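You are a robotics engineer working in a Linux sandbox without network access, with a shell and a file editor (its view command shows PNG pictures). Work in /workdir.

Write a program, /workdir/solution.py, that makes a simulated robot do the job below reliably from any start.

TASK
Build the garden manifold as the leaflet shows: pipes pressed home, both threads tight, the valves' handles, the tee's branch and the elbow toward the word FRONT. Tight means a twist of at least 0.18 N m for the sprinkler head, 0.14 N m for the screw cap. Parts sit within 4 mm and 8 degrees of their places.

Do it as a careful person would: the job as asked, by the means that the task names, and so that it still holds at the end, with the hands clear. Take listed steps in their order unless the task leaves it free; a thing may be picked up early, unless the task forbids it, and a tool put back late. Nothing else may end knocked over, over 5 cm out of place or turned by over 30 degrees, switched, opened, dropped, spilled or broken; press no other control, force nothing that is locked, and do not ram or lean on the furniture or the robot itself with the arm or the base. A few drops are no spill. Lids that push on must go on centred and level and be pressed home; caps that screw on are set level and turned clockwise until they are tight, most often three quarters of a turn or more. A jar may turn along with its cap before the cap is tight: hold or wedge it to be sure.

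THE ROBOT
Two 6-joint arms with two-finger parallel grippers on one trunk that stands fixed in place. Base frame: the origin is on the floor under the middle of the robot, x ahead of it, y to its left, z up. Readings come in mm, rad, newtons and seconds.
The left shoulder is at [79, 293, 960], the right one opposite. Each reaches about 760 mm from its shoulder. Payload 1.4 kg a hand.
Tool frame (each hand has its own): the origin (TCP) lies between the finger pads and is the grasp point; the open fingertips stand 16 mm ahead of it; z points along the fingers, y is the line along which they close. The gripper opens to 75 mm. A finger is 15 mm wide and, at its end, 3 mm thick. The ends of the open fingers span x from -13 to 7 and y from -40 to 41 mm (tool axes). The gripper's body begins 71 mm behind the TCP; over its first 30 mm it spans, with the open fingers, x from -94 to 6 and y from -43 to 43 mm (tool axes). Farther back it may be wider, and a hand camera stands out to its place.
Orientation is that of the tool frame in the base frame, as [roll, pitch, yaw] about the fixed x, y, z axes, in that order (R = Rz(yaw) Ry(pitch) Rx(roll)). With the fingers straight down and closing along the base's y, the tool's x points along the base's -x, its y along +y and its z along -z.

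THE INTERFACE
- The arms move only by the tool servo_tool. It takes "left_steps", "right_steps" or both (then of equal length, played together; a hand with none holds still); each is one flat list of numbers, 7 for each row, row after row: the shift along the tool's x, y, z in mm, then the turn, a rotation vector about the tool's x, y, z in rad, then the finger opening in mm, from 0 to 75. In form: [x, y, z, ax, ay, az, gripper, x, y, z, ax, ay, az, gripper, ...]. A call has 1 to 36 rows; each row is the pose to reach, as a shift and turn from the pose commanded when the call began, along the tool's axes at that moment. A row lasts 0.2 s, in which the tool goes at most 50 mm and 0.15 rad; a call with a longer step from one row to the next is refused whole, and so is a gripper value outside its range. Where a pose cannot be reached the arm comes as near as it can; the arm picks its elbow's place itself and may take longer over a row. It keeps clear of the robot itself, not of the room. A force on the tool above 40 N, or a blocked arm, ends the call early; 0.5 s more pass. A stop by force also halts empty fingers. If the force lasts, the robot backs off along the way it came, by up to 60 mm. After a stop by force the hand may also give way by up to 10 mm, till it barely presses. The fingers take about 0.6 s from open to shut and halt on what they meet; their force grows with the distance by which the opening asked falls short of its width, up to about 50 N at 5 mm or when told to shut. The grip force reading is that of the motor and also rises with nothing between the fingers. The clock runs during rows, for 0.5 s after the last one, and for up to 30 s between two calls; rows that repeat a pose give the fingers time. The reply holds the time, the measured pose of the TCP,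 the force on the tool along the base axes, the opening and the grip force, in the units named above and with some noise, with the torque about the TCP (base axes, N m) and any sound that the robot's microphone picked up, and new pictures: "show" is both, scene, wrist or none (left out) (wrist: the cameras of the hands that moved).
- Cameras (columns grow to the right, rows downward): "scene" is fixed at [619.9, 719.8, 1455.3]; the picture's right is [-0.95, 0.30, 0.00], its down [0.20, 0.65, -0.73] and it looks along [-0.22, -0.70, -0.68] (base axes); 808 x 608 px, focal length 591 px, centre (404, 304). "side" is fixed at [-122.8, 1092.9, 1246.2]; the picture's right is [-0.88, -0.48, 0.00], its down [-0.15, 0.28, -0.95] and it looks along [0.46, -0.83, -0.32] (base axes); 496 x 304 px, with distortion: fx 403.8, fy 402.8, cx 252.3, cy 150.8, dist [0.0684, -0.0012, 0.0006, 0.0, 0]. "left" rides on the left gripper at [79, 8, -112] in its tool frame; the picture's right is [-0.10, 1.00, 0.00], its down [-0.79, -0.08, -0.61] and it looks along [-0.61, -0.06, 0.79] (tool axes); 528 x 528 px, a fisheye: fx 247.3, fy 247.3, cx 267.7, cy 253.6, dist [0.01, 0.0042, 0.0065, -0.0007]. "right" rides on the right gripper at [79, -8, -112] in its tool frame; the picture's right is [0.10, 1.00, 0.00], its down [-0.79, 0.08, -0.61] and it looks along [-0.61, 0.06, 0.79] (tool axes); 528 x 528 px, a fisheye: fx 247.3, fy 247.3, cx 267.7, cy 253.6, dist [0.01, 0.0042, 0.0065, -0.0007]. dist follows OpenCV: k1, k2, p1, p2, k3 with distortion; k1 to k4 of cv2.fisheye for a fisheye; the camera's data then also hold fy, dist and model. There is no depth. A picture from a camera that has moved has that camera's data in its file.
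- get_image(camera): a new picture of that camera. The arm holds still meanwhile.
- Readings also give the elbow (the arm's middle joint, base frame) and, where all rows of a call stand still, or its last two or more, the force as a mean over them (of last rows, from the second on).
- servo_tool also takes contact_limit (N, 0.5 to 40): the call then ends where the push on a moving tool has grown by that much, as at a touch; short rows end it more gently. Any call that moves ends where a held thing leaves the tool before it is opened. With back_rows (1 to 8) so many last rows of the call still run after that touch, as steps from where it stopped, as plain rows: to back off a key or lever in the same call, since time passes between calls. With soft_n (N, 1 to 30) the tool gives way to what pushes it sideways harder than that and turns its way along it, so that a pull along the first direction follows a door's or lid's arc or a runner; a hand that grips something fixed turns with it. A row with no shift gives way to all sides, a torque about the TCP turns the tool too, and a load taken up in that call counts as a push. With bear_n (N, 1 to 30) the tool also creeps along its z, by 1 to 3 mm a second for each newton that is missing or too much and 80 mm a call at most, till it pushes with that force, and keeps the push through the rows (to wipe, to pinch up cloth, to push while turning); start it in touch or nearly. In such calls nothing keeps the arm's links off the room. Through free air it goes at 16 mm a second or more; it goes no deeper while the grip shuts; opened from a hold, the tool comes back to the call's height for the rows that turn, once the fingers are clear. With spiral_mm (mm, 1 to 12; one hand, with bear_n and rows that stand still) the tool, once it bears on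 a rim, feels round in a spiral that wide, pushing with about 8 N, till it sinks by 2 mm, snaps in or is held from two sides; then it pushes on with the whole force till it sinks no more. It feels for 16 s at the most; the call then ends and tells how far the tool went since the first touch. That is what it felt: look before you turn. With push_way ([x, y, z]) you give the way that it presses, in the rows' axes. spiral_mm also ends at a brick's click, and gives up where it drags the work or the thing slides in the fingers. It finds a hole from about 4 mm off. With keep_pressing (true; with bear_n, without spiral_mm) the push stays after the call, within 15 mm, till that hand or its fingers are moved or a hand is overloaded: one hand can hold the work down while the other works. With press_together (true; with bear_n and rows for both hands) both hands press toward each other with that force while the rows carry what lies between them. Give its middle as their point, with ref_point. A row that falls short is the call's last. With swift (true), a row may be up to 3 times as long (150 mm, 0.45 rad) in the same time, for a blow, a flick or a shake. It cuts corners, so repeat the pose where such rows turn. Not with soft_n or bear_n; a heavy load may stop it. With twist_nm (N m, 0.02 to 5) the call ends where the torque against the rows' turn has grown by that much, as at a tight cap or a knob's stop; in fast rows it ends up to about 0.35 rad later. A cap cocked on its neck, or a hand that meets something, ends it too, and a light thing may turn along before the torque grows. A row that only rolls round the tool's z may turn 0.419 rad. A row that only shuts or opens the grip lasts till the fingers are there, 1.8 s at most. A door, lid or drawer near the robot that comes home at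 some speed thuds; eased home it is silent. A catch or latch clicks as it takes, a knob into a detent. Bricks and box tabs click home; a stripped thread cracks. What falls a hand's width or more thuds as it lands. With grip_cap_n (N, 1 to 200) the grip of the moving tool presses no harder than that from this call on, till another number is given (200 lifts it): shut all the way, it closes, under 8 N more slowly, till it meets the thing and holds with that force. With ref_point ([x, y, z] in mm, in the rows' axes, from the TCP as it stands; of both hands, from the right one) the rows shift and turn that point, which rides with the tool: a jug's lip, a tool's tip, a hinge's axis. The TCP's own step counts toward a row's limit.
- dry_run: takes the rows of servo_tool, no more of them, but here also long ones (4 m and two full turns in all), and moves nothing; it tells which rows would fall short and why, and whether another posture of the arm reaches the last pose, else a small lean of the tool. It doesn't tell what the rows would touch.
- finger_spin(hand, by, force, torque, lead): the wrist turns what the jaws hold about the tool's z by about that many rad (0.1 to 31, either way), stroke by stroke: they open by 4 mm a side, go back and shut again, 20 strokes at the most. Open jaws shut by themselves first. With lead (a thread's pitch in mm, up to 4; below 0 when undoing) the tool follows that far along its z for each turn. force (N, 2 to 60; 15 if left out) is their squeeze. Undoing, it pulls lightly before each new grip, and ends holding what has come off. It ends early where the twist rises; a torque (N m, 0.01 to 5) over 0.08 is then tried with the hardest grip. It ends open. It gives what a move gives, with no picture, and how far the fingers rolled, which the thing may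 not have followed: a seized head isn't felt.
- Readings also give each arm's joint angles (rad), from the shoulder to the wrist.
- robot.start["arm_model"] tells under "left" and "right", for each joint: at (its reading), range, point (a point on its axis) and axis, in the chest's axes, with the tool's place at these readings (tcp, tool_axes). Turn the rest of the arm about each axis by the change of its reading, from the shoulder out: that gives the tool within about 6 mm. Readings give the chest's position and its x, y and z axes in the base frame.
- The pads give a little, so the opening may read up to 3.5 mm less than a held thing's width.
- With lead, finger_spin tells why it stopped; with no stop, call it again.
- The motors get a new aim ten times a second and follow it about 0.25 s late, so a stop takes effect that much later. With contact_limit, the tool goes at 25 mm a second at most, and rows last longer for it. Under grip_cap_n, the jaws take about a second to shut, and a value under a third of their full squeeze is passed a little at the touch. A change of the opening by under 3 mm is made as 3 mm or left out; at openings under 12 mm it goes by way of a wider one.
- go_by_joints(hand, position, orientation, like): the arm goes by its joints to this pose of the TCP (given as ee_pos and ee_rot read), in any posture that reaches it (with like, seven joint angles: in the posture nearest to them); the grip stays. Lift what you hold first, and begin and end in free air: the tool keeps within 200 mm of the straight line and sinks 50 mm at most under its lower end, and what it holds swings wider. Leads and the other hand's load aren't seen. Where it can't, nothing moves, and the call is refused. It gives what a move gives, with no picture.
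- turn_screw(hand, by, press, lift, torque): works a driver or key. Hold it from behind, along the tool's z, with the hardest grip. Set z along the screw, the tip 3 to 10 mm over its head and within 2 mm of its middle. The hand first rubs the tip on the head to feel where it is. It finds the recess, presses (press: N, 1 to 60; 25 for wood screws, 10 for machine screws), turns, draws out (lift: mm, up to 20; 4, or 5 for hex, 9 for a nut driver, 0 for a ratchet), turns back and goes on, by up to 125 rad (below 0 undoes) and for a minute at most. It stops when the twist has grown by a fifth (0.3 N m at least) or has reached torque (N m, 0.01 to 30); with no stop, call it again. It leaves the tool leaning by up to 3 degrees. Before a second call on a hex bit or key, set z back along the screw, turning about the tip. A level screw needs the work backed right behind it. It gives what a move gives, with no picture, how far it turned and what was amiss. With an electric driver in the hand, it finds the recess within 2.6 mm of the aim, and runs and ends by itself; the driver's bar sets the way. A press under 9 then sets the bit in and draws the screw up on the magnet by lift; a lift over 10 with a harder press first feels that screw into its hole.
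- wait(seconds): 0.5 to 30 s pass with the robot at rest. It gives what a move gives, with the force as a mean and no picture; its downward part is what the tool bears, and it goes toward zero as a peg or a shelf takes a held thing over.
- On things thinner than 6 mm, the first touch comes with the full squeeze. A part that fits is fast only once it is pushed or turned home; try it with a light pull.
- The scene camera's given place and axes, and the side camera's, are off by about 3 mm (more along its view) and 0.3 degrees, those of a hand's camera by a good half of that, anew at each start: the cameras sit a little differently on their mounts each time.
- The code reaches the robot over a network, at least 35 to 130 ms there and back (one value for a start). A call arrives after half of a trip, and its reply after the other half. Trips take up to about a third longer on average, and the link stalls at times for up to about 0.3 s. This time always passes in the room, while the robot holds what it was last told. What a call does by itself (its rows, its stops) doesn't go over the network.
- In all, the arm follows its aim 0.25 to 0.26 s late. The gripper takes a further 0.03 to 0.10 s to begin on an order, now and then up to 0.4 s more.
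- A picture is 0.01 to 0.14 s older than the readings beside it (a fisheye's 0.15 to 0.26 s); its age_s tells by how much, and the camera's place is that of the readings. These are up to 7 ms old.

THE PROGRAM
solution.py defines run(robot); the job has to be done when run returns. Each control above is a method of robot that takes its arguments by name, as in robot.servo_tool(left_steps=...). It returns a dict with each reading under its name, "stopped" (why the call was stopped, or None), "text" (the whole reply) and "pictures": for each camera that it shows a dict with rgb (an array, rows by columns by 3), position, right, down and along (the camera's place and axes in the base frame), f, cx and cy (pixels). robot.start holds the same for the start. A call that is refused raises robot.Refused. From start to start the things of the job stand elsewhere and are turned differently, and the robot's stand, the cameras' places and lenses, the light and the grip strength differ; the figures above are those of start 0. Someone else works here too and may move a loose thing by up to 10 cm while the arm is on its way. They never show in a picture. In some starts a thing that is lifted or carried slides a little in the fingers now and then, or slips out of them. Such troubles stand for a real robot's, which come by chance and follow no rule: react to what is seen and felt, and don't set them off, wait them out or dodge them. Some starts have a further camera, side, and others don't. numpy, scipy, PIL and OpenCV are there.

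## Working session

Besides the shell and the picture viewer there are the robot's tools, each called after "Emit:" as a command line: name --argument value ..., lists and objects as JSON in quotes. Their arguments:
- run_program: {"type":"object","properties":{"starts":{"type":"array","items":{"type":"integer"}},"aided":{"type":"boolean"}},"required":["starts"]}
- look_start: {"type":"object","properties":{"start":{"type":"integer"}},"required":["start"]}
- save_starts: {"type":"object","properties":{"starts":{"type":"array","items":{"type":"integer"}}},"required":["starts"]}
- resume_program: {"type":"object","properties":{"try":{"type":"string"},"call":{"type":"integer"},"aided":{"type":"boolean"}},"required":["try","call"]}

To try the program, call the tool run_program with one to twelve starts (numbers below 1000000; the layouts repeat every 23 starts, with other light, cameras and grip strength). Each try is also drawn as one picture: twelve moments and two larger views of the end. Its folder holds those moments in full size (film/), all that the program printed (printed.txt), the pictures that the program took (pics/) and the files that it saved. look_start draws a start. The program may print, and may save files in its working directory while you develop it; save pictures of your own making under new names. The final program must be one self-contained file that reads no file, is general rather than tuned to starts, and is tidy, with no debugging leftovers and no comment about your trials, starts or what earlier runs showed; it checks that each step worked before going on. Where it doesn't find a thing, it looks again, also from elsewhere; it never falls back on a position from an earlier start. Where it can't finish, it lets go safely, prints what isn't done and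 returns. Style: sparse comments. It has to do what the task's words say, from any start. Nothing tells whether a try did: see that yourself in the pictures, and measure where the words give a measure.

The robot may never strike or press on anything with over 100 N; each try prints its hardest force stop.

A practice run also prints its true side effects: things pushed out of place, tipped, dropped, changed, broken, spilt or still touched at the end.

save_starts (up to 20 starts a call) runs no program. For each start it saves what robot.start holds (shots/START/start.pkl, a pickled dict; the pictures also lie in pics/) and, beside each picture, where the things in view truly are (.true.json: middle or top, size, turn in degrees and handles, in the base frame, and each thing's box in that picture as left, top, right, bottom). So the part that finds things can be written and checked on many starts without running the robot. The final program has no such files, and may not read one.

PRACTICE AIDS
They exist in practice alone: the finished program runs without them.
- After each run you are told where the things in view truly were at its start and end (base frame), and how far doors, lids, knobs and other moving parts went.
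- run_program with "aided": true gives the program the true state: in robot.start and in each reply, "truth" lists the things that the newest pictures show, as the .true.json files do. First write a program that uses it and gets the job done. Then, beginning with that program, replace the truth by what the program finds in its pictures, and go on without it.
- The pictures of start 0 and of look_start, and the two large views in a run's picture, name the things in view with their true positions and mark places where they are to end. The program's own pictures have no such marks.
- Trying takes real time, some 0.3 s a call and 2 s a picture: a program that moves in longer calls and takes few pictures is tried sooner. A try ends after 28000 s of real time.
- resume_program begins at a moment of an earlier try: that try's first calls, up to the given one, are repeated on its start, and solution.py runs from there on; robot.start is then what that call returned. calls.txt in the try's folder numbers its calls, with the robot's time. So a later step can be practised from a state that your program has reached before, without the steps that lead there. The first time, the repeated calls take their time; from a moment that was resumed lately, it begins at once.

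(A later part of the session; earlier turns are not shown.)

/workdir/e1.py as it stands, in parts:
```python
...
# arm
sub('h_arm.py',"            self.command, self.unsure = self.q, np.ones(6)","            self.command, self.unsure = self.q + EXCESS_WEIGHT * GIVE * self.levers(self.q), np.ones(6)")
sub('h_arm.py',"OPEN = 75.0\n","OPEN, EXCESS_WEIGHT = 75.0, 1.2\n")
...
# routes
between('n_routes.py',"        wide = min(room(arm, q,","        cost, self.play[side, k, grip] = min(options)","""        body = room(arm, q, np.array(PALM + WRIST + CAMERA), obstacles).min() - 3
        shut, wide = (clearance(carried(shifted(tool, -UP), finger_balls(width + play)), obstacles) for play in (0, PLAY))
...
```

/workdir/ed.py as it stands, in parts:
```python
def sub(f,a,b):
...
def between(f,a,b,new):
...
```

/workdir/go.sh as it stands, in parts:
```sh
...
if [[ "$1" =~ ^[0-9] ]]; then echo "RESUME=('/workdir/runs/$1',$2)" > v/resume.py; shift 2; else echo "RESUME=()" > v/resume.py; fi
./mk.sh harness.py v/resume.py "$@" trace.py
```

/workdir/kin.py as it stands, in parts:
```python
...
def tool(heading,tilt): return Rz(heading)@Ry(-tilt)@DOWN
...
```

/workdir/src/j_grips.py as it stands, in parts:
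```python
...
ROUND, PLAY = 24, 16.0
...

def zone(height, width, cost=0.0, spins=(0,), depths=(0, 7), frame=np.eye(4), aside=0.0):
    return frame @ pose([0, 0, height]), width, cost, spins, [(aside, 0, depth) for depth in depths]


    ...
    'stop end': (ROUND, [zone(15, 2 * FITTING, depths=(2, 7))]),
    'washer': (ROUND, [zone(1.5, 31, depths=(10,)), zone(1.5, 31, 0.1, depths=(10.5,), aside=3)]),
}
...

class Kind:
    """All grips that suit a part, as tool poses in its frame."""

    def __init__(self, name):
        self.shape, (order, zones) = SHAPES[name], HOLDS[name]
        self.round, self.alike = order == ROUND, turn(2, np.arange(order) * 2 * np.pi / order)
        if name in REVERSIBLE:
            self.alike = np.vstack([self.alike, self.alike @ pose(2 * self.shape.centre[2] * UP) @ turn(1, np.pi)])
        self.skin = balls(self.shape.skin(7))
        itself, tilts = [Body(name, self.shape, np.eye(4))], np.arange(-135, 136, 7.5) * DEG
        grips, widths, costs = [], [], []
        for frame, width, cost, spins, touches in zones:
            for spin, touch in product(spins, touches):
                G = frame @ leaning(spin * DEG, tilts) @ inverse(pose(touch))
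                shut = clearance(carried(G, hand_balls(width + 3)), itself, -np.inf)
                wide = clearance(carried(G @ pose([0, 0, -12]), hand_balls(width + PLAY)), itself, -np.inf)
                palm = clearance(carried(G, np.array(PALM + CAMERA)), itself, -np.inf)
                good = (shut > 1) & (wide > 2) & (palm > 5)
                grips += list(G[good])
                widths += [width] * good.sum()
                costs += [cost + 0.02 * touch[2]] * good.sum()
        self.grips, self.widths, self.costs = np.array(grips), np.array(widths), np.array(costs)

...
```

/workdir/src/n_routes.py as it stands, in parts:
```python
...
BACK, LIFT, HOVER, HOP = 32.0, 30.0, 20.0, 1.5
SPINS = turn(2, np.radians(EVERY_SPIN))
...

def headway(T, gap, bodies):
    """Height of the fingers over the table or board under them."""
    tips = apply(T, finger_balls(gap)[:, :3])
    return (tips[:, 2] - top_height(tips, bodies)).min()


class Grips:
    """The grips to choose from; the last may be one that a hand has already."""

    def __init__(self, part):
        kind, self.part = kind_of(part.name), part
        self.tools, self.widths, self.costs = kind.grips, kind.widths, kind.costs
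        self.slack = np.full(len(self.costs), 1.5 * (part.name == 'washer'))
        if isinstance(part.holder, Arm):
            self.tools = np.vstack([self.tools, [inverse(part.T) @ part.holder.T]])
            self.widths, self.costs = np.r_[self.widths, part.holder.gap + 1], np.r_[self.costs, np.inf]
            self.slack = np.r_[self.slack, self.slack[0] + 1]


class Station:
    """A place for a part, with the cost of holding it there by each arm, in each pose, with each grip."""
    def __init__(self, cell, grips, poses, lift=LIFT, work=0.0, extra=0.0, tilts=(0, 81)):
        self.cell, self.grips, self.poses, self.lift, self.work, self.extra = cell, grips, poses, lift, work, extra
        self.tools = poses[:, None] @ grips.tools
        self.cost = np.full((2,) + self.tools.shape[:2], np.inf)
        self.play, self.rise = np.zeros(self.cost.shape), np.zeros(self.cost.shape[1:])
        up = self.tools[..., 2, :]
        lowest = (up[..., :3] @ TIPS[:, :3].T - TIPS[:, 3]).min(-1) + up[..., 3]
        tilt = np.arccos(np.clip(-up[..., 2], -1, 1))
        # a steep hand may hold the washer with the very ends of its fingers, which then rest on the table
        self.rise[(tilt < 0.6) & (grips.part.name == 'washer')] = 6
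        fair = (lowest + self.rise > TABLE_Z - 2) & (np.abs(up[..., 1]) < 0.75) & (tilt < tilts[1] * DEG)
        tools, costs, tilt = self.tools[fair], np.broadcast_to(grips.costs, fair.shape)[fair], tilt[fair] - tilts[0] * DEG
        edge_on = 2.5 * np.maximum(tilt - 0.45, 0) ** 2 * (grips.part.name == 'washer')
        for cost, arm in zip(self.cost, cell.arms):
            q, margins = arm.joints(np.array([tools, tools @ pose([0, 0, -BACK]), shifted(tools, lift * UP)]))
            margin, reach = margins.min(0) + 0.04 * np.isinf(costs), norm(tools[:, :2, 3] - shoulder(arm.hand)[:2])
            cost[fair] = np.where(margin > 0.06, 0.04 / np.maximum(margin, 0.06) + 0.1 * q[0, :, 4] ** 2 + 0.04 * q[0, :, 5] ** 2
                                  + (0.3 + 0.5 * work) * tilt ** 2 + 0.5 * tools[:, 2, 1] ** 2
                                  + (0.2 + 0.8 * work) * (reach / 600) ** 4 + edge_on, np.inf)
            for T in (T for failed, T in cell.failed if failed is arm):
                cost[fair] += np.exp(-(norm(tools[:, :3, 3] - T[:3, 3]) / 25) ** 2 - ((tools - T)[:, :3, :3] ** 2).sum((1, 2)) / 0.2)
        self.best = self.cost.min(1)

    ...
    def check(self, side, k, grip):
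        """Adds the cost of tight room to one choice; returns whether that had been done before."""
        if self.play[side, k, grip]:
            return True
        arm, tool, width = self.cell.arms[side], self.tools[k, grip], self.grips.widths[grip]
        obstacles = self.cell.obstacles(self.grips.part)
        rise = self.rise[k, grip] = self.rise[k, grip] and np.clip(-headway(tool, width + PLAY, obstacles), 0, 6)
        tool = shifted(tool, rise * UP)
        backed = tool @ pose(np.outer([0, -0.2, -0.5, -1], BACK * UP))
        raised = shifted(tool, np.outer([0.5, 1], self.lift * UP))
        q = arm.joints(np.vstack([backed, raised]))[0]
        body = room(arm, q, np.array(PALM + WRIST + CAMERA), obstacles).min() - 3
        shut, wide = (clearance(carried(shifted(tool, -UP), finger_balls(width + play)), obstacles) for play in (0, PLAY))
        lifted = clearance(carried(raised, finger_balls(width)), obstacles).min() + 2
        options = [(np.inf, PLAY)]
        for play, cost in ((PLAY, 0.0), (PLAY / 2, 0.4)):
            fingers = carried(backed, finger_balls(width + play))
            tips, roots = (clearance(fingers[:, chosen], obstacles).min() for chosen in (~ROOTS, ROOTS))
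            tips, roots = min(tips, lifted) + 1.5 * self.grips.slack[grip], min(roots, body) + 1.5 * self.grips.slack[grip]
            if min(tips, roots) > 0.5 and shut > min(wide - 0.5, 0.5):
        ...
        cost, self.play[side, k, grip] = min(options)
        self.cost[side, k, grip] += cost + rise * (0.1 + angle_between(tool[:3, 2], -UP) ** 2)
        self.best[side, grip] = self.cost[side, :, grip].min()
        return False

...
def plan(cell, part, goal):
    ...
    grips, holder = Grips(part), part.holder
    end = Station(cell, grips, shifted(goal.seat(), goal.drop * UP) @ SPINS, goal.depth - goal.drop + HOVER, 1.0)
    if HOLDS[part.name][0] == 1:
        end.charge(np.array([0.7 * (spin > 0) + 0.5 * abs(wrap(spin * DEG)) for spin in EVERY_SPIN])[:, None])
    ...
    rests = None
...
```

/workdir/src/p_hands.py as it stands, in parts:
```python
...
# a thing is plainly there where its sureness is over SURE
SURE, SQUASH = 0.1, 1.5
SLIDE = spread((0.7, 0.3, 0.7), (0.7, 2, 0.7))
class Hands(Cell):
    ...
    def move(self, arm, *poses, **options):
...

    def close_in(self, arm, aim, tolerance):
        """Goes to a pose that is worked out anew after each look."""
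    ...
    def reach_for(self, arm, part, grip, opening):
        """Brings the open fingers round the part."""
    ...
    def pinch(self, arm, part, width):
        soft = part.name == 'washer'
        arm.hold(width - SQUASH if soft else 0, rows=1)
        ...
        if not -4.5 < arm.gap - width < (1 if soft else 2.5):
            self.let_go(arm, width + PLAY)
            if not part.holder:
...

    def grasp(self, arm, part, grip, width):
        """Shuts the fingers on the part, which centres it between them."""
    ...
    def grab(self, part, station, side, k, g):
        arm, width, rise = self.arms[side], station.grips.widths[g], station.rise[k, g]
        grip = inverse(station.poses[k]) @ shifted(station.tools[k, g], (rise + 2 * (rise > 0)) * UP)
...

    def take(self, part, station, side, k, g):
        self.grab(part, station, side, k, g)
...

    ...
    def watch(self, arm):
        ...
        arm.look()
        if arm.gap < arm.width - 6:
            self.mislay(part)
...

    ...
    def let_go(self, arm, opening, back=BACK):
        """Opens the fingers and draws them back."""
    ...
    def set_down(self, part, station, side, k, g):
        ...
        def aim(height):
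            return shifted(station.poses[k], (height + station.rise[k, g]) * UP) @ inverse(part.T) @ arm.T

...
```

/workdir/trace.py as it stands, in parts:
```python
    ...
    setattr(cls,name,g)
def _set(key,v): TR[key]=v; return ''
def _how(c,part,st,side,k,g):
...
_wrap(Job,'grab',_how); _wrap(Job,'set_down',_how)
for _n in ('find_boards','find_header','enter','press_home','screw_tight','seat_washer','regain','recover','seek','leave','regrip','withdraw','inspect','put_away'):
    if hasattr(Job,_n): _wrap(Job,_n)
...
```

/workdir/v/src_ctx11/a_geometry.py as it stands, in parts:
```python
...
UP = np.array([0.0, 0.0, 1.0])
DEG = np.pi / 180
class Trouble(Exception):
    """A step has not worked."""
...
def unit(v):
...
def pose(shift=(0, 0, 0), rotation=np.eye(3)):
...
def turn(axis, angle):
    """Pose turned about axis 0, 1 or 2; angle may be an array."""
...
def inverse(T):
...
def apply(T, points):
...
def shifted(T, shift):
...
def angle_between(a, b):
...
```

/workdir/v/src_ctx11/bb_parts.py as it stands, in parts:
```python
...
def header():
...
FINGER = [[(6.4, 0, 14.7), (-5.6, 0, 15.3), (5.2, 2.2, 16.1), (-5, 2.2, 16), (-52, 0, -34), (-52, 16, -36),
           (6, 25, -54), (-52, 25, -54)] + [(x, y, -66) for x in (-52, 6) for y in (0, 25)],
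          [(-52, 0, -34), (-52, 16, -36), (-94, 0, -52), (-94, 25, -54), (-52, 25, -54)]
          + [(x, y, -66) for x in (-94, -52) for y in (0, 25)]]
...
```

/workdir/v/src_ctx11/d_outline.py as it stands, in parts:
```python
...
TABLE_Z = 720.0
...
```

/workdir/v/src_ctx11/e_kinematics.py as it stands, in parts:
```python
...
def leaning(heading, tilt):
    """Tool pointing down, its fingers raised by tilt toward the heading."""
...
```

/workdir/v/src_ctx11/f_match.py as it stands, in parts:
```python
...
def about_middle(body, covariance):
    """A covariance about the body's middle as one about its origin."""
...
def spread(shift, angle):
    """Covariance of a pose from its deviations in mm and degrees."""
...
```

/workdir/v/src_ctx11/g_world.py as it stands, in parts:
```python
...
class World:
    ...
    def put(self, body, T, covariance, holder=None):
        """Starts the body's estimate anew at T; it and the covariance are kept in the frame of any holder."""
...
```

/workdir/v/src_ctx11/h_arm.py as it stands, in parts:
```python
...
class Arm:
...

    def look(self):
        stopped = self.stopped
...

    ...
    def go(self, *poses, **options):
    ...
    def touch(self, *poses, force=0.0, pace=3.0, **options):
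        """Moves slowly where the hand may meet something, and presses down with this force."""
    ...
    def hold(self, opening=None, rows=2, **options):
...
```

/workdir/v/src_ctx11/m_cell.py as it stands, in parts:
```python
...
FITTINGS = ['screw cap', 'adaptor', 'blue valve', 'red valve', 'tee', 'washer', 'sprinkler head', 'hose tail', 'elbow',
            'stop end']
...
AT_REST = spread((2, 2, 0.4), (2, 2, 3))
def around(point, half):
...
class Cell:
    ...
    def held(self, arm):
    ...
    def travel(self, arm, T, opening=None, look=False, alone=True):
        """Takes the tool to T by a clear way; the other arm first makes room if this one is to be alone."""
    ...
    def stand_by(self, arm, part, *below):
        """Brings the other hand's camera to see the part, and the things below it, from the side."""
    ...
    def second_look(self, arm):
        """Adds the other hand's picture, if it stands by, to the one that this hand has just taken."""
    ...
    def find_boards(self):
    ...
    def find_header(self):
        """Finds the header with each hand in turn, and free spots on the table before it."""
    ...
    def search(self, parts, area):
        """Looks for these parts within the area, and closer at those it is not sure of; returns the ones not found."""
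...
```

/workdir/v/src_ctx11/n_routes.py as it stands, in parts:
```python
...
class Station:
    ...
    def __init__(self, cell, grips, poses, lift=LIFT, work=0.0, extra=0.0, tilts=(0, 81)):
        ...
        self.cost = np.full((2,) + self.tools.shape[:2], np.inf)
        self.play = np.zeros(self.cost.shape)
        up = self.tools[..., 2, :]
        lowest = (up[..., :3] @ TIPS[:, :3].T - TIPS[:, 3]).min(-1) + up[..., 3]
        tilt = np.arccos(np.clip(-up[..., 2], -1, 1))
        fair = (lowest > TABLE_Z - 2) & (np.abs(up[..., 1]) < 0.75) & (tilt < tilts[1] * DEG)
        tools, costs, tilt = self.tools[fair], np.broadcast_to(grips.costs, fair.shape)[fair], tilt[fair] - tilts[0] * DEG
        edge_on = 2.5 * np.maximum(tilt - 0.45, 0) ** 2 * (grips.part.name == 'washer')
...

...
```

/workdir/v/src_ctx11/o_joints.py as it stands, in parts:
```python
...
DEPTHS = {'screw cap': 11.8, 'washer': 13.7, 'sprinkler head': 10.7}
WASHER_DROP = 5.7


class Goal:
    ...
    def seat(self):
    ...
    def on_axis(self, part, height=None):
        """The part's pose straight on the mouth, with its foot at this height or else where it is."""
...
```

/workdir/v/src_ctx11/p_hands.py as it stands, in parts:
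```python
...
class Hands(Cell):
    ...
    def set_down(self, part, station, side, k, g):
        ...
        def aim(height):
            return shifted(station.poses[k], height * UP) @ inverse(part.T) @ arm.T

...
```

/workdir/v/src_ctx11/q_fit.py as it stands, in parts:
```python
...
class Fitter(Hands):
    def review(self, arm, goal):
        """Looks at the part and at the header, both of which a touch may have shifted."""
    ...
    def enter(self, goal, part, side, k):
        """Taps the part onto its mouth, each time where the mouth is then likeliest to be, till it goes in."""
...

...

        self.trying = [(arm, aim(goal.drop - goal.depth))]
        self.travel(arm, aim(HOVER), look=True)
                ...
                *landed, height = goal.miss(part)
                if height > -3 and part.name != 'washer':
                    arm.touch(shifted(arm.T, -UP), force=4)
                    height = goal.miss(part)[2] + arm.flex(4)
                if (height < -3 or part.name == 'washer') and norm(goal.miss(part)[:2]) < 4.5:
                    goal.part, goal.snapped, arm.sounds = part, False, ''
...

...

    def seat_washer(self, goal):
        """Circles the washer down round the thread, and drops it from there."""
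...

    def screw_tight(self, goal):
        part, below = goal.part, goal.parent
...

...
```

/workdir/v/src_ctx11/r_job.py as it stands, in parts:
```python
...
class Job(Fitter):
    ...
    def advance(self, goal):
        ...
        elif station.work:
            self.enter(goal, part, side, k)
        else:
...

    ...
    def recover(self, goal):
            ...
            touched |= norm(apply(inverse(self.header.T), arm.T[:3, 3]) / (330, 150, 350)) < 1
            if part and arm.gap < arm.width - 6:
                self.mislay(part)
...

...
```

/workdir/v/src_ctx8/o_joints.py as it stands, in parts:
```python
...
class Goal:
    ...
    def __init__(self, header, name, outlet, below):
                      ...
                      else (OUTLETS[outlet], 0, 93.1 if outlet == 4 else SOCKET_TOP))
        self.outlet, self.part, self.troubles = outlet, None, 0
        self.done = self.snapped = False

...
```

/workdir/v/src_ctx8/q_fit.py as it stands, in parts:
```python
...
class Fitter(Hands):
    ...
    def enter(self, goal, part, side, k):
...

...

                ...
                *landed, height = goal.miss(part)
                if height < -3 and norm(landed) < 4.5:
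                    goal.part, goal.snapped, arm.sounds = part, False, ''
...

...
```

```bash
cd /workdir; cp -r src v/src_ctx12; cat src/a_geometry.py | sed -n 1,87p; cat ed.py; cat v/skip.py; cat src/g_world.py
```

```text
import re
from contextlib import suppress
from copy import copy
from functools import lru_cache
from itertools import product

import cv2
import numpy as np
from scipy.linalg import block_diag
from scipy.sparse.csgraph import dijkstra
from scipy.spatial import ConvexHull
from scipy.spatial.transform import Rotation

UP = np.array([0.0, 0.0, 1.0])
DEG = np.pi / 180


class Trouble(Exception):
    """A step has not worked."""


class NoWay(Trouble):
    """An arm cannot get to a pose."""


# ---------------------------------------------------------------- rigid poses (4 x 4, mm)

def unit(v):
    v = np.asarray(v, float)
    return v / np.maximum(np.linalg.norm(v, axis=-1, keepdims=True), 1e-12)


def norm(v):
    return np.linalg.norm(v, axis=-1)


def dot(a, b):
    return np.einsum('...i,...i->...', a, b)


def wrap(angle):
    return (angle + np.pi) % (2 * np.pi) - np.pi


def pose(shift=(0, 0, 0), rotation=np.eye(3)):
    shift, rotation = np.asarray(shift, float), np.asarray(rotation, float)
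    T = np.zeros(np.broadcast_shapes(shift.shape[:-1], rotation.shape[:-2]) + (4, 4))
    T[..., :3, :3], T[..., :3, 3], T[..., 3, 3] = rotation, shift, 1
    return T


def turn(axis, angle):
    """Pose turned about axis 0, 1 or 2; angle may be an array."""
    angle = np.asarray(angle, float)
    T = np.zeros(angle.shape + (4, 4)) + np.eye(4)
    i, j = (axis + 1) % 3, (axis + 2) % 3
    T[..., i, i] = T[..., j, j] = np.cos(angle)
    T[..., j, i], T[..., i, j] = np.sin(angle), -np.sin(angle)
    return T


def inverse(T):
    R = np.swapaxes(T[..., :3, :3], -1, -2)
    return pose(-(R @ T[..., :3, 3:])[..., 0], R)


def apply(T, points):
    return np.asarray(points, float) @ np.swapaxes(T[..., :3, :3], -1, -2) + (
        T[..., None, :3, 3] if T.ndim > 2 else T[:3, 3])


def nudged(T, step):
    """T shifted by step[:3] and turned about its own origin by step[3:], in base axes."""
    return pose(T[..., :3, 3] + step[:3], Rotation.from_rotvec(step[3:]).as_matrix() @ T[..., :3, :3])


def offset(T, start):
    """The step that nudges start into T."""
    return np.r_[T[:3, 3] - start[:3, 3], Rotation.from_matrix(T[:3, :3] @ start[:3, :3].T).as_rotvec()]


def shifted(T, shift):
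    return pose(T[..., :3, 3] + shift, T[..., :3, :3])


def angle_between(a, b):
    return np.arccos(np.clip(dot(unit(a), unit(b)), -1, 1))
def sub(f,a,b):
    f='/workdir/src/'+f if not f.startswith(('/','x','t')) else f
    s=open(f).read(); assert s.count(a)==1,(f,s.count(a),a); open(f,'w').write(s.replace(a,b))
def between(f,a,b,new):
    f='/workdir/src/'+f if not f.startswith(('/','x','t')) else f
    s=open(f).read(); i=s.index(a); j=s.index(b,i+1) if b else len(s); open(f,'w').write(s[:i]+new+s[j:])
SKIP=True


# ---------------------------------------------------------------- what is known of the room and the arms

BORNE_OUT = 0.17


class World:
    """A Kalman filter over the arms' errors and the poses of all things."""

    def __init__(self):
        self.x, self.P = np.zeros(0), np.zeros((0, 0))
        self.arms, self.bodies = {}, []

    def extend(self, mean, covariance):
        slots = len(self.x) + np.arange(len(mean))
        self.x, self.P = np.r_[self.x, mean], block_diag(self.P, covariance)
        return slots

    def put(self, body, T, covariance, holder=None):
        """Starts the body's estimate anew at T; it and the covariance are kept in the frame of any holder."""
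        if body.slots is None:
            body.slots = self.extend(np.zeros(6), covariance)
        if body not in self.bodies:
            self.bodies.append(body)
        self.x[body.slots] = self.P[body.slots] = self.P[:, body.slots] = 0
        self.P[np.ix_(body.slots, body.slots)] = covariance
        body.holder, body.anchor, body.T = holder, inverse(holder.T) @ T if holder else T, T

    def doubt(self, body, covariance):
        self.P[np.ix_(body.slots, body.slots)] += covariance

    def forget(self, body):
        if body in self.bodies:
            self.bodies.remove(body)
        body.holder = None

    def measure(self, body, T, frame, covariance):
        """Takes in that the body is at T, as judged from a frame with this sensitivity."""
        S = np.linalg.solve(about(body.T[:3, 3]), self.sensitivity(body) - frame)
        gain = self.P @ S.T @ np.linalg.inv(S @ self.P @ S.T + covariance)
        self.x, self.P = self.x + gain @ offset(T, body.T), self.P - gain @ S @ self.P
        self.refresh()

    def refresh(self):
        for arm in self.arms.values():
            arm.T = arm.true_pose(arm.q, arm.lash)
        for body in sorted(self.bodies, key=Body.storey):
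            T = nudged(body.anchor, self.x[body.slots])
            body.T = body.holder.T @ T if body.holder else T

    def sensitivity(self, body):
        """The body's twist for each change of the state."""
        if isinstance(body.holder, Body):
            S = self.sensitivity(body.holder)
        else:
            S = body.holder.sensitivity() if body.holder else np.zeros((6, len(self.x)))
        if body.slots is not None:
            S[:, body.slots] = about(body.T[:3, 3]) @ (both_axes(body.holder.T) if body.holder else np.eye(6))
        return S

    def observe(self, arm, view):
        """Fits the state to a picture; returns each body's support in it."""
        view.T, view.hands = arm.camera(), [other.hand_body(other is arm) for other in self.arms.values()]
        prior, wanted = self.x, [body for body in self.bodies if view.may_show(body)]
        fits = [self.fit(arm, view, wanted, prior, prior, 6.0)]
        if fits[0][0] < BORNE_OUT:
            fits += [self.fit(arm, view, wanted, prior, start, 3.0) for start in self.leaps(arm, view, wanted, prior)]
        share, x, covariance, support = max(fits, key=lambda fit: fit[0] + 0.07 * (fit is fits[0]))
        self.P = covariance if share > BORNE_OUT / 2 else (covariance + 3 * self.P) / 4
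        self.assume(x, arm, view)
        return support

    def assume(self, x, arm, view):
        self.x = x
        self.refresh()
        view.T = arm.camera()
        for hand, other in zip(view.hands, self.arms.values()):
            hand.T = other.T

    def leaps(self, arm, view, wanted, prior):
        """States far from the prior that bring much of the outline onto edges."""
        self.assume(prior, arm, view)
        outline = Outline(view, wanted, self.bodies + view.hands)
        if outline.length.sum() < 120:
            return []
        variances, axes = np.linalg.eigh(self.P)
        root, rows = axes * np.sqrt(np.maximum(variances, 0)), twist_rows(view, outline)[1]
        relative = np.array([self.sensitivity(body) - arm.sensitivity(camera=True) for body in self.bodies]) @ root
        moves, sizes, modes = np.linalg.svd((rows[:, None] @ relative[outline.owner])[:, 0], full_matrices=False)
        tries = np.random.default_rng(0).normal(0, 2.2, (4000, 4))
        edges = cv2.blur(cv2.dilate(np.float32(Matches(view, outline, 24).strength), np.ones((1, 7))), (7, 1))
        steps = np.int32(np.clip(2 * moves[:, :4] * sizes[:4] @ tries.T + edges.shape[1] / 2, 0, edges.shape[1] - 1))
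        scores = outline.length @ np.take_along_axis(edges, steps, 1) - 0.5 * dot(tries, tries)
        return prior + tries[np.argsort(-scores)[:4]] @ modes[:4] @ root.T

    def fit(self, arm, view, wanted, prior, start, widest):
        """The share of the outlines that is borne out, the state, its covariance and each body's support."""
        self.assume(start, arm, view)
        among = self.bodies + view.hands
        wanted = wanted + [hand for hand in view.hands if hand.holder is arm and arm.gap > 60]
        for stage, floor in enumerate((2.0, 1.3, 0.9)):
            outline = Outline(view, wanted, among) if stage != 1 else outline
            outline.keep((outline.inner != ROBOT) | (outline.pixels[:, 1] < 305))
            seen = [(body, outline.owner == among.index(body)) for body in wanted]
            relative = [self.sensitivity(body) - arm.sensitivity(camera=True) for body in wanted]
            rows, sigma = twist_rows(view, outline)[1], np.zeros(len(outline.owner))
            for (body, own_points), S in zip(seen, relative):
                sigma[own_points] = dot(rows[own_points] @ (S @ self.P @ S.T), rows[own_points])
            sigma = np.clip(np.sqrt(sigma) * 0.6 ** stage, floor, max(widest / 2 ** stage, 1.5))
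            matches = Matches(view, outline, np.ceil(2 * sigma.max(initial=1.5)))
            for _ in range(3):
                pixels, rows = twist_rows(view, outline)
                way, trust = matches.residuals(pixels, sigma)
                weights = trust * outline.length / 3 / np.maximum(sigma, 1) ** 2
                H, g = np.zeros_like(self.P), np.zeros_like(self.x)
                for (body, own_points), S in zip(seen, relative):
                    J, A = rows[own_points], about(body.centre)
                    information = J.T @ (J * weights[own_points, None])
                    blunt = np.linalg.inv(np.eye(6) + information @ A @ model_error(body, view) @ A.T)
                    H += S.T @ blunt @ information @ S
                    g += S.T @ blunt @ J.T @ (weights * way)[own_points]
                gain = np.linalg.solve(np.eye(len(g)) + self.P @ H, self.P)
                self.assume(prior + gain @ (g + H @ (self.x - prior)), arm, view)
        support = {body: matches.support(body) for body in wanted if body in self.bodies}
        shares, lengths = np.array([(BORNE_OUT, 20), *support.values()]).T
        return shares @ lengths / lengths.sum(), self.x, (gain + gain.T) / 2, support


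def model_error(body, view):
    """A picture tells a thing's distance only by its width, which blur, glare and a squeeze falsify."""
    depth = np.r_[body.centre - view.eye, 0, 0, 0] * (0.8 if body.name == 'washer' else 0.25) / body.shape.half[:2].min()
    return spread(0.15, 0.25) + np.outer(depth, depth)
```

```bash
cd /workdir; grep -n "def leaning" -A6 src/*.py; grep -n "def top_height" -A12 src/*.py; grep -n "washer" src/*.py | grep -v "^src/[pqjn]_"; cat t36.py | head -30
```

```text
src/e_kinematics.py:52:def leaning(heading, tilt):
src/e_kinematics.py-53-    """Tool pointing down, its fingers raised by tilt toward the heading."""
src/e_kinematics.py-54-    return turn(2, heading) @ turn(1, -np.asarray(tilt)) @ FINGERS_DOWN
src/k_find.py:91:def top_height(points, known):
src/k_find.py-92-    """Height of the table or board under each point."""
src/k_find.py-93-    height = np.full(points.shape[:-1], TABLE_Z)
src/k_find.py-94-    for body in known:
src/k_find.py-95-        for (x0, x1), (y0, y1), (_, z) in SLABS.get(body.name, ()):
src/k_find.py-96-            x, y = np.moveaxis((points[..., :2] - body.T[:2, 3]) @ body.T[:2, :2], -1, 0)
src/k_find.py-97-            height[(x > x0) & (x < x1) & (y > y0) & (y < y1)] = TABLE_Z + z
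src/k_find.py-98-    return height
src/k_find.py-99-
src/k_find.py-100-
src/k_find.py-101-def settled(body, known):
src/k_find.py-102-    """The body's pose with the small error in its height over what it rests on taken out."""
src/k_find.py-103-    points = apply(body.T, body.shape.skin(3))
src/bb_parts.py:74:    'washer': lathe([(0, 3, 15.5, 15.5, BLACK)], bores=(10.5, 10.5), inside=UNKNOWN),
src/g_world.py:132:    depth = np.r_[body.centre - view.eye, 0, 0, 0] * (0.8 if body.name == 'washer' else 0.25) / body.shape.half[:2].min()
src/m_cell.py:5:FITTINGS = ['screw cap', 'adaptor', 'blue valve', 'red valve', 'tee', 'washer', 'sprinkler head', 'hose tail', 'elbow',
src/m_cell.py:101:        if part.name == 'washer':
src/o_joints.py:7:           ('adaptor', 0), ('blue valve', 1), ('red valve', 2), ('tee', 3), ('washer', 0), ('sprinkler head', 0),
src/o_joints.py:10:DEPTHS = {'screw cap': 11.8, 'washer': 13.7, 'sprinkler head': 10.7}
src/o_joints.py:21:        self.outlet, self.part, self.troubles, self.drop = outlet, None, 0, WASHER_DROP * (name == 'washer')
src/r_job.py:12:            if name != 'washer':
src/r_job.py:117:                 'washer': self.seat_washer}.get(goal.name, self.press_home)(goal)
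# t36.py run calls name [zoom half]: crops centred on a body, with and without its outline
from pv import *
log,files=load_tape(folder(sys.argv[1])); z,half=[float(x) for x in (sys.argv[4:]+['3.5','45'][len(sys.argv)-4:])]; A=[]; C=[]
for n in map(int,sys.argv[2].split(',')):
    n,v,B=look_of(log,files,n); tool=v.hands[0].T
    b=min([b for b in B if b.name==sys.argv[3]],key=lambda b:norm(b.centre-tool[:3,3])); cx,cy=v.project(b.centre)
    A.append(crop(v,B,z,half,cx,cy,str(n))); C.append(crop(v,[],z,half,cx,cy,str(n)))
cv2.imwrite('v/a.png',np.vstack([np.hstack(A),np.hstack(C)]))
```

```bash
cd /workdir; cat > v/e.py <<'EOF'
from ed import *
between('j_grips.py',"    'washer': (ROUND, [zone(1.5","}\n","    'washer': (ROUND, []),\n")
sub('j_grips.py',"class Kind:",'''def wall_grips():
    """One finger goes into the washer's hole, down to its underside; taken across, the washer would squash."""
    tilts = np.arange(0, 61, 7.5) * DEG
    tips = pose(np.outer(np.interp(tilts, (0, 0.5, 0.8), (0.4, 4.5, 6.4)), (1, 0, 0)) + 15 * UP)
    grips = np.vstack([leaning(spin, tilts) @ inverse(tips) for spin in (0, np.pi)])
    return shifted(grips, [0, 12.3, 0] - apply(grips, FINGER[0][:4])[..., 2:].min(1) * UP)


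class Kind:''')
sub('j_grips.py',"        grips, widths, costs = [], [], []\n","""        grips = list(wall_grips()) if name == 'washer' else []
        widths, costs = [6.0] * len(grips), [0.0] * len(grips)
""")
sub('j_grips.py',", frame=np.eye(4), aside=0.0):\n    return frame @ pose([0, 0, height]), width, cost, spins, [(aside, 0, depth) for depth in depths]","):\n    return pose([0, 0, height]), width, cost, spins, [(0, 0, depth) for depth in depths]")
sub('o_joints.py',"WASHER_DROP = 5.7\n",'''HOOK = 22 * DEG


def tipped(beyond, lean):
    """The washer over a mouth, its free side lowered and shifted away from the fingers."""
    return pose([0, 9.4 - beyond, 0]) @ turn(0, lean) @ pose([0, -9.4, 0])
''')
sub('o_joints.py',"self.troubles, self.drop = outlet, None, 0, WASHER_DROP * (name == 'washer')","self.troubles = outlet, None, 0")
# stations
sub('n_routes.py',"        self.play, self.rise = np.zeros(self.cost.shape), np.zeros(self.cost.shape[1:])\n","        self.play = np.zeros(self.cost.shape)\n")
between('n_routes.py',"        # a steep hand may hold","        tools, costs","        fair = (lowest > TABLE_Z - 2) & (np.abs(up[..., 1]) < 0.75) & (tilt < tilts[1] * DEG)\n")
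between('n_routes.py',"        rise = self.rise[k, grip]","        backed =","")
sub('n_routes.py',"+= cost + rise * (0.1 + angle_between(tool[:3, 2], -UP) ** 2)","+= cost")
sub('n_routes.py',"    end = Station(cell, grips, shifted(goal.seat(), goal.drop * UP) @ SPINS, goal.depth - goal.drop + HOVER, 1.0)\n",
"""    if part.name == 'washer':
        end = Station(cell, grips, shifted(goal.seat(), (goal.depth + 1) * UP) @ SPINS @ tipped(0, HOOK), HOVER, 1.0)
    else:
        end = Station(cell, grips, goal.seat() @ SPINS, goal.depth + HOVER, 1.0)
""")
between('n_routes.py',"def headway","class Grips","")
sub('p_hands.py',"SURE, SQUASH = 0.1, 1.5","SURE = 0.1")
between('p_hands.py',"        soft = part.name","            self.let_go(arm, width + PLAY)","""        arm.hold(PINCH if part.name == 'washer' else 0, rows=1)
        arm.hold()
        if not -4.5 < arm.gap - width < 2.5:
""")
between('p_hands.py',"        arm, width, rise = self","    def take(","""        arm, width, grip = self.arms[side], station.grips.widths[g], station.grips.tools[g]
        self.world.put(part, station.poses[k], about_middle(part, AT_REST), part.holder)
        if part.name == 'washer':
            # it is so thin that its height is felt, by the fingertips on the top below it
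            self.reach_for(arm, part, shifted(grip, 4 * UP), width + PLAY)
            arm.touch(shifted(part.T @ grip, -2 * UP))
            part.T = shifted(part.T, (arm.T - part.T @ grip)[2, 3] * UP)
        else:
            self.reach_for(arm, part, grip, width + station.play[side, k, g])
        self.grasp(arm, part, grip, width)

""")
sub('p_hands.py',"if arm.gap < arm.width - 6:","if arm.slipped():")
sub('r_job.py',"if part and arm.gap < arm.width - 6:","if part and arm.slipped():")
sub('h_arm.py',"    def look(self):","""    def slipped(self):
        return self.gap < max(self.width - 6, self.width / 2)

    def look(self):""")
sub('p_hands.py',"(height + station.rise[k, g]) * UP","height * UP")
sub('q_fit.py',"aim(goal.drop - goal.depth)","aim(-goal.depth)")
sub('q_fit.py',"if height > -3 and part.name != 'washer':","if height > -3:")
sub('q_fit.py',"if (height < -3 or part.name == 'washer') and norm","if height < -3 and norm")
between('q_fit.py',"    def seat_washer","    def screw_tight",'''    def hook_on(self, goal, part, side, k):
        """Hooks the washer's free side over the thread and draws it against the thread, which centres it."""
        arm = self.arms[side]

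        def aim(height, beyond, lean=HOOK):
            return shifted(goal.seat(), (goal.depth + height) * UP) @ SPINS[k] @ tipped(beyond, lean) @ inverse(part.T) @ arm.T

        self.trying = [(arm, aim(0, 0))]
        self.travel(arm, aim(HOVER + 5, 3), look=True)
        self.stand_by(arm, part, goal.parent)
        self.review(arm, goal)
        self.move(arm, aim(14, 3), pace=6, look=True)
        self.second_look(arm)
        self.close_in(arm, lambda: aim(11, 3), 1.2)
        arm.touch(aim(1, 3))
        PEEK(self, arm, goal, 'down')
        arm.touch(aim(-1, -3), force=2)
        PEEK(self, arm, goal, 'drawn')
        arm.touch(aim(-1, -3, 0.4 * HOOK), force=2)
        PEEK(self, arm, goal, 'level')
        goal.part = part

    def seat_washer(self, goal):
        part = goal.part
        arm = part.holder
        self.world.put(part, goal.on_axis(part, -goal.depth), spread((0.3, 0.3, 0.7), (0.5, 0.5, 5)), goal.parent)
        arm.hold(arm.gap + 7, rows=1)
        PEEK(self, arm, goal, 'open')
        arm.go(shifted(arm.T, 15 * UP), pace=6)
        PEEK(self, arm, goal, 'up')

''')
sub('r_job.py',"            self.enter(goal, part, side, k)","            (self.hook_on if goal.name == 'washer' else self.enter)(goal, part, side, k)")
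sub('trace.py',"'enter',","'enter','hook_on',")
sub('trace.py',"def _set(key,v)","""def _ti(self,*a): Exception.__init__(self,*a); print('  (raised: %s)'%a[0]) if not isinstance(self,NoWay) else None
Trouble.__init__=_ti
def _set(key,v)""")
EOF
PYTHONPATH=. python v/e.py
cat > v/wash.py <<'EOF'
PINCH=0
LEAFLET=[('washer',4)]; DEPTHS['washer']=11.8
def _survey(self):
    self.find_boards()
    board=self.slabs['fittings board']; half = np.abs(board.T[:2, :2]) @ board.shape.half[:2] + (45, 85)
    self.search([p for p in self.parts if p.name in FITTINGS], around(board.T[:3, 3], half))
    self.find_header()
Job.survey=_survey
Job.inspect=lambda s,o:None
def PEEK(job,arm,goal,tag):
    eye=job.watcher or arm
    r=eye.robot.get_image(camera=eye.hand); T={t['name']:t for t in r.get('truth') or []}
    w,h,a=T.get('rubber washer'),T.get('manifold header'),T.get('threaded adaptor')
    if not w or not h: print('PEEK',tag,'not shown'); return
    x=turn(2,h['yaw']*DEG)[:3,0]; x=x*np.sign(x@job.header.T[:3,0])
    mouth=np.r_[(np.array(h['centre'])+170*x)[:2],813.1] if goal.outlet==4 else np.array(a['centre'])+23.2*UP
    d=np.array(w['centre'])-mouth; u=unit((goal.part or job.held(arm)).T[:3,1]*[1,1,0])
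    print('PEEK',tag,'beyond %.1f aside %.1f z %.1f tilt %s'%(-d@u,np.cross(u,d)[2],d[2],w['tilt']),'header',h['centre'],h['tilt'],'gap %.1f'%arm.gap,'grip',r.get(arm.hand+'_grasp_force'))
EOF
./go.sh v/wash.py; sed -n 1,30p t24.py
```

```text
from t13 import *
for s in map(int,sys.argv[1].split(',')):
    if s not in L: continue
    c,G=built(s,9); p=next(p for p in c.loose() if p.name=='washer'); g=Goal(c.header,'washer',0,G[5]); t=time.time()
    cost,route=plan(c,p,g); print(s,s%23,'%.1f'%cost,describe(c,route),'%.0fs'%(time.time()-t),g.seat()[:3,3].round(),flush=True)
```

Emit:
run_program --starts '[115,117,120,122]' --aided true

```text
start 115: the program crashed; ended at 165 s after 44 calls; force stops 0; side effects: nozzle washer is still touched; picture: runs/030_start115/film.png
truly, at the start (base frame, mm): manifold header middle [564.0, 48.0, 767.0], turned -90.0 degrees; threaded adaptor middle [486.0, -223.0, 752.0], turned -66.0 degrees; rubber washer middle [427.0, -256.0, 738.0], turned -90.0 degrees; blue-handled stop valve middle [602.0, -256.0, 768.0], turned -90.0 degrees; red-handled stop valve middle [602.0, -311.0, 768.0], turned -90.0 degrees; banded tee middle [611.0, -382.0, 768.0], turned 145.0 degrees; hose tail middle [519.0, -283.0, 756.0], turned -90.0 degrees; spout elbow middle [504.0, -338.0, 756.0], turned -90.0 degrees; stop end middle [465.0, -448.0, 733.0], turned 1.0 degrees; long pipe middle [594.0, 411.0, 786.0], turned -92.0 degrees; short pipe middle [531.0, 412.0, 769.0], turned -92.0 degrees; short pipe middle [480.0, 337.0, 740.0], turned 29.0 degrees; long pipe middle [559.0, 348.0, 786.0], turned -92.0 degrees; sprinkler head middle [427.0, -311.0, 751.0], turned -90.0 degrees; screw cap middle [521.0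, -427.0, 736.0], turned 167.0 degrees; stub pipe middle [405.0, 416.0, 760.0], turned -92.0 degrees
truly, at the end (base frame, mm): manifold header middle [565.0, 48.0, 767.0], turned -90.0 degrees; threaded adaptor middle [486.0, -223.0, 752.0], turned -66.0 degrees; rubber washer middle [575.0, -118.0, 818.0], turned -147.0 degrees; blue-handled stop valve middle [602.0, -256.0, 768.0], turned -90.0 degrees; red-handled stop valve middle [602.0, -311.0, 768.0], turned -90.0 degrees; banded tee middle [610.0, -382.0, 768.0], turned 145.0 degrees; hose tail middle [519.0, -283.0, 756.0], turned -90.0 degrees; spout elbow middle [504.0, -338.0, 756.0], turned -90.0 degrees; stop end middle [465.0, -448.0, 733.0], turned 1.0 degrees; long pipe middle [594.0, 411.0, 786.0], turned -92.0 degrees; short pipe middle [531.0, 412.0, 769.0], turned -92.0 degrees; short pipe middle [480.0, 337.0, 740.0], turned 29.0 degrees; long pipe middle [559.0, 348.0, 786.0], turned -92.0 degrees; sprinkler head middle [427.0, -311.0, 751.0], turned -90.0 degrees; screw cap middle [521.0, -427.0, 736.0], turned 167.0 degrees; stub pipe middle [405.0, 416.0, 760.0], turned -92.0 degrees
CRASH
Traceback (most recent call last):
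  File "solution.py", line 2835, in run
    print('END calls',robot.n,'clock',robot.last['clock'],'cpu %.0f'%(time.process_time()-t),'rss',__import__('resource').getrusage(0).ru_maxrss//1000); sys.stdout=out; robot.save(); print('troubles',[(g.name,g.troubles) for g in TR['job'].goals if g.troubles] if TR['job'] else None,'skipped',TR.get('skipped'),'open',[g.name for g in TR['job'].goals if not g.done] if TR['job'] else None)
                                      ~~~~~~~~~~^^^^^^^^^
KeyError: 'clock'

start 117: the program crashed; ended at 167 s after 42 calls; force stops 0; side effects: header is still touched; nozzle washer is still touched; picture: runs/030_start117/film.png
truly, at the start (base frame, mm): manifold header middle [464.0, -95.0, 767.0], turned -92.0 degrees; threaded adaptor middle [355.0, -353.0, 752.0], turned -12.0 degrees; rubber washer middle [327.0, -405.0, 738.0], turned -90.0 degrees; blue-handled stop valve middle [502.0, -405.0, 768.0], turned -90.0 degrees; red-handled stop valve middle [502.0, -460.0, 768.0], turned -90.0 degrees; banded tee middle [498.0, -516.0, 768.0], turned -90.0 degrees; hose tail middle [446.0, -445.0, 756.0], turned 11.0 degrees; spout elbow middle [404.0, -488.0, 756.0], turned -90.0 degrees; stop end middle [491.0, -594.0, 733.0], turned 3.0 degrees; long pipe middle [499.0, 262.0, 786.0], turned -89.0 degrees; short pipe middle [436.0, 260.0, 769.0], turned -89.0 degrees; short pipe middle [405.0, 195.0, 769.0], turned -89.0 degrees; long pipe middle [468.0, 197.0, 786.0], turned -89.0 degrees; sprinkler head middle [342.0, -458.0, 744.0], turned -95.0 degrees; screw cap middle [296.0, -507.0, 738.0], turned -38.0 degrees; stub pipe middle [310.0, 257.0, 760.0], turned -89.0 degrees
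truly, at the end (base frame, mm): manifold header middle [464.0, -95.0, 767.0], turned -92.0 degrees; threaded adaptor middle [355.0, -353.0, 752.0], turned -12.0 degrees; rubber washer middle [457.0, -264.0, 815.0], turned -36.0 degrees; blue-handled stop valve middle [502.0, -406.0, 768.0], turned -90.0 degrees; red-handled stop valve middle [502.0, -461.0, 768.0], turned -90.0 degrees; banded tee middle [498.0, -516.0, 768.0], turned -90.0 degrees; hose tail middle [446.0, -445.0, 756.0], turned 11.0 degrees; spout elbow middle [404.0, -488.0, 756.0], turned -90.0 degrees; stop end middle [491.0, -594.0, 733.0], turned 3.0 degrees; long pipe middle [499.0, 262.0, 786.0], turned -89.0 degrees; short pipe middle [436.0, 260.0, 769.0], turned -89.0 degrees; short pipe middle [405.0, 195.0, 769.0], turned -89.0 degrees; long pipe middle [468.0, 197.0, 786.0], turned -89.0 degrees; sprinkler head middle [345.0, -458.0, 744.0], turned -58.0 degrees; screw cap middle [296.0, -507.0, 738.0], turned -38.0 degrees; stub pipe middle [310.0, 257.0, 760.0], turned -89.0 degrees
CRASH
Traceback (most recent call last):
  File "solution.py", line 2835, in run
    print('END calls',robot.n,'clock',robot.last['clock'],'cpu %.0f'%(time.process_time()-t),'rss',__import__('resource').getrusage(0).ru_maxrss//1000); sys.stdout=out; robot.save(); print('troubles',[(g.name,g.troubles) for g in TR['job'].goals if g.troubles] if TR['job'] else None,'skipped',TR.get('skipped'),'open',[g.name for g in TR['job'].goals if not g.done] if TR['job'] else None)
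                                      ~~~~~~~~~~^^^^^^^^^
KeyError: 'clock'

start 120: the program crashed; ended at 143 s after 39 calls; force stops 0; side effects: nozzle washer is still touched; picture: runs/030_start120/film.png
truly, at the start (base frame, mm): manifold header middle [410.0, -53.0, 767.0], turned 110.0 degrees; threaded adaptor middle [419.0, -328.0, 752.0], turned -90.0 degrees; rubber washer middle [327.0, -356.0, 738.0], turned -90.0 degrees; blue-handled stop valve middle [521.0, -343.0, 768.0], turned -67.0 degrees; red-handled stop valve middle [502.0, -411.0, 768.0], turned -90.0 degrees; banded tee middle [498.0, -466.0, 768.0], turned -90.0 degrees; hose tail middle [419.0, -383.0, 756.0], turned -90.0 degrees; spout elbow middle [404.0, -438.0, 756.0], turned -90.0 degrees; stop end middle [360.0, -513.0, 744.0], turned -134.0 degrees; long pipe middle [529.0, 327.0, 786.0], turned -81.0 degrees; short pipe middle [466.0, 316.0, 769.0], turned -81.0 degrees; short pipe middle [458.0, 224.0, 740.0], turned 80.0 degrees; long pipe middle [507.0, 258.0, 786.0], turned -81.0 degrees; sprinkler head middle [327.0, -411.0, 751.0], turned -90.0 degrees; screw cap middle [437.0, -526.0, 737.0], turned -29.0 degrees; stub pipe middle [342.0, 296.0, 760.0], turned -81.0 degrees
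truly, at the end (base frame, mm): manifold header middle [410.0, -53.0, 767.0], turned 110.0 degrees; threaded adaptor middle [419.0, -328.0, 752.0], turned -90.0 degrees; rubber washer middle [354.0, 104.0, 814.0], turned -56.0 degrees; blue-handled stop valve middle [521.0, -343.0, 768.0], turned -67.0 degrees; red-handled stop valve middle [502.0, -411.0, 768.0], turned -90.0 degrees; banded tee middle [498.0, -466.0, 768.0], turned -90.0 degrees; hose tail middle [419.0, -383.0, 756.0], turned -90.0 degrees; spout elbow middle [404.0, -438.0, 756.0], turned -90.0 degrees; stop end middle [360.0, -513.0, 744.0], turned -134.0 degrees; long pipe middle [529.0, 327.0, 786.0], turned -81.0 degrees; short pipe middle [466.0, 316.0, 769.0], turned -81.0 degrees; short pipe middle [458.0, 224.0, 740.0], turned 80.0 degrees; long pipe middle [507.0, 258.0, 786.0], turned -81.0 degrees; sprinkler head middle [327.0, -411.0, 751.0], turned -90.0 degrees; screw cap middle [437.0, -526.0, 737.0], turned -29.0 degrees; stub pipe middle [342.0, 296.0, 760.0], turned -81.0 degrees
CRASH
Traceback (most recent call last):
  File "solution.py", line 2835, in run
    print('END calls',robot.n,'clock',robot.last['clock'],'cpu %.0f'%(time.process_time()-t),'rss',__import__('resource').getrusage(0).ru_maxrss//1000); sys.stdout=out; robot.save(); print('troubles',[(g.name,g.troubles) for g in TR['job'].goals if g.troubles] if TR['job'] else None,'skipped',TR.get('skipped'),'open',[g.name for g in TR['job'].goals if not g.done] if TR['job'] else None)
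                                      ~~~~~~~~~~^^^^^^^^^
KeyError: 'clock'

start 122: the program crashed; ended at 223 s after 46 calls; force stops 0; side effects: header is still touched; nozzle washer is still touched; picture: runs/030_start122/film.png
truly, at the start (base frame, mm): manifold header middle [441.0, 121.0, 767.0], turned -90.0 degrees; threaded adaptor middle [314.0, -100.0, 743.0], turned -88.0 degrees; rubber washer middle [327.0, -206.0, 738.0], turned -90.0 degrees; blue-handled stop valve middle [502.0, -206.0, 768.0], turned -90.0 degrees; red-handled stop valve middle [502.0, -261.0, 768.0], turned -90.0 degrees; banded tee middle [498.0, -316.0, 768.0], turned -90.0 degrees; hose tail middle [419.0, -233.0, 756.0], turned -90.0 degrees; spout elbow middle [404.0, -288.0, 756.0], turned -90.0 degrees; stop end middle [495.0, -386.0, 733.0], turned -176.0 degrees; long pipe middle [521.0, 471.0, 786.0], turned -91.0 degrees; short pipe middle [458.0, 473.0, 769.0], turned -91.0 degrees; short pipe middle [423.0, 410.0, 769.0], turned -91.0 degrees; long pipe middle [486.0, 408.0, 786.0], turned -91.0 degrees; sprinkler head middle [327.0, -261.0, 751.0], turned -90.0 degrees; screw cap middle [328.0, -332.0, 738.0], turned -45.0 degrees; stub pipe middle [336.0, 440.0, 740.0], turned -53.0 degrees
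truly, at the end (base frame, mm): manifold header middle [441.0, 121.0, 767.0], turned -90.0 degrees; threaded adaptor middle [314.0, -100.0, 743.0], turned -88.0 degrees; rubber washer middle [442.0, -50.0, 814.0], turned -113.0 degrees; blue-handled stop valve middle [501.0, -205.0, 768.0], turned -90.0 degrees; red-handled stop valve middle [501.0, -260.0, 768.0], turned -90.0 degrees; banded tee middle [496.0, -315.0, 768.0], turned -90.0 degrees; hose tail middle [418.0, -232.0, 756.0], turned -90.0 degrees; spout elbow middle [403.0, -287.0, 756.0], turned -91.0 degrees; stop end middle [495.0, -386.0, 733.0], turned -176.0 degrees; long pipe middle [521.0, 471.0, 786.0], turned -91.0 degrees; short pipe middle [458.0, 473.0, 769.0], turned -91.0 degrees; short pipe middle [423.0, 410.0, 769.0], turned -91.0 degrees; long pipe middle [486.0, 408.0, 786.0], turned -91.0 degrees; sprinkler head middle [326.0, -259.0, 751.0], turned -90.0 degrees; screw cap middle [327.0, -330.0, 738.0], turned -45.0 degrees; stub pipe middle [336.0, 440.0, 740.0], turned -53.0 degrees
CRASH
Traceback (most recent call last):
  File "solution.py", line 2835, in run
    print('END calls',robot.n,'clock',robot.last['clock'],'cpu %.0f'%(time.process_time()-t),'rss',__import__('resource').getrusage(0).ru_maxrss//1000); sys.stdout=out; robot.save(); print('troubles',[(g.name,g.troubles) for g in TR['job'].goals if g.troubles] if TR['job'] else None,'skipped',TR.get('skipped'),'open',[g.name for g in TR['job'].goals if not g.done] if TR['job'] else None)
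                                      ~~~~~~~~~~^^^^^^^^^
KeyError: 'clock'
```

```bash
cd /workdir; export OMP_NUM_THREADS=1 OPENBLAS_NUM_THREADS=1; timeout 500 python t24.py 46,47,48,49,50,51,52,53,54,55,56,57,58,59,60,61,62,63,64,65,66,67,68 2>&1 | cut -c1-220
```

```text
46 0 3.8 L45 L49@505_ 6s [564. 218. 897.]
47 1 3.0 L37 L42@456_ 3s [515. 233. 897.]
48 2 2.2 R7 R23@561_ 2s [470.  75. 897.]
49 3 4.0 R7 R7 L7 L23@483_ 18s [525. 181. 897.]
50 4 3.7 L45 L49@477_ 7s [536. 223. 897.]
51 5 1.5 R7 R23@420_ 2s [ 468. -213.  897.]
52 6 2.1 R7 R23@554_ 2s [406. 126. 897.]
53 7 1.9 L22 L31@380_ 1s [441. 291. 897.]
54 8 2.3 L30 L36@462_ 1s [524. 284. 897.]
55 9 3.6 R37 R42@622_ 9s [508. 133. 897.]
56 10 3.7 R37 R42@628_ 12s [520. 130. 897.]
57 11 4.2 R7 R7 L7 L23@527_ 15s [567. 175. 897.]
58 12 2.8 R30 R36@591_ 3s [471. 125. 897.]
59 13 2.3 L30 L36@468_ 1s [530. 272. 897.]
60 14 3.7 R37 R42@628_ 12s [520. 130. 897.]
62 16 4.2 R7 R7 L7 L23@528_ 16s [570. 180. 897.]
63 17 2.1 R7 R23@552_ 2s [400. 128. 897.]
64 18 4.1 R7 R7 L14 L26@494_ 15s [540. 186. 897.]
65 19 2.0 R7 R23@539_ 2s [433.  82. 897.]
66 20 3.9 R7 R7 L7 L23@451_ 19s [491. 180. 897.]
67 21 2.3 R14 R26@570_ 2s [431. 126. 897.]
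68 22 3.8 R7 R7 L7 L23@449_ 20s [488. 174. 897.]
```

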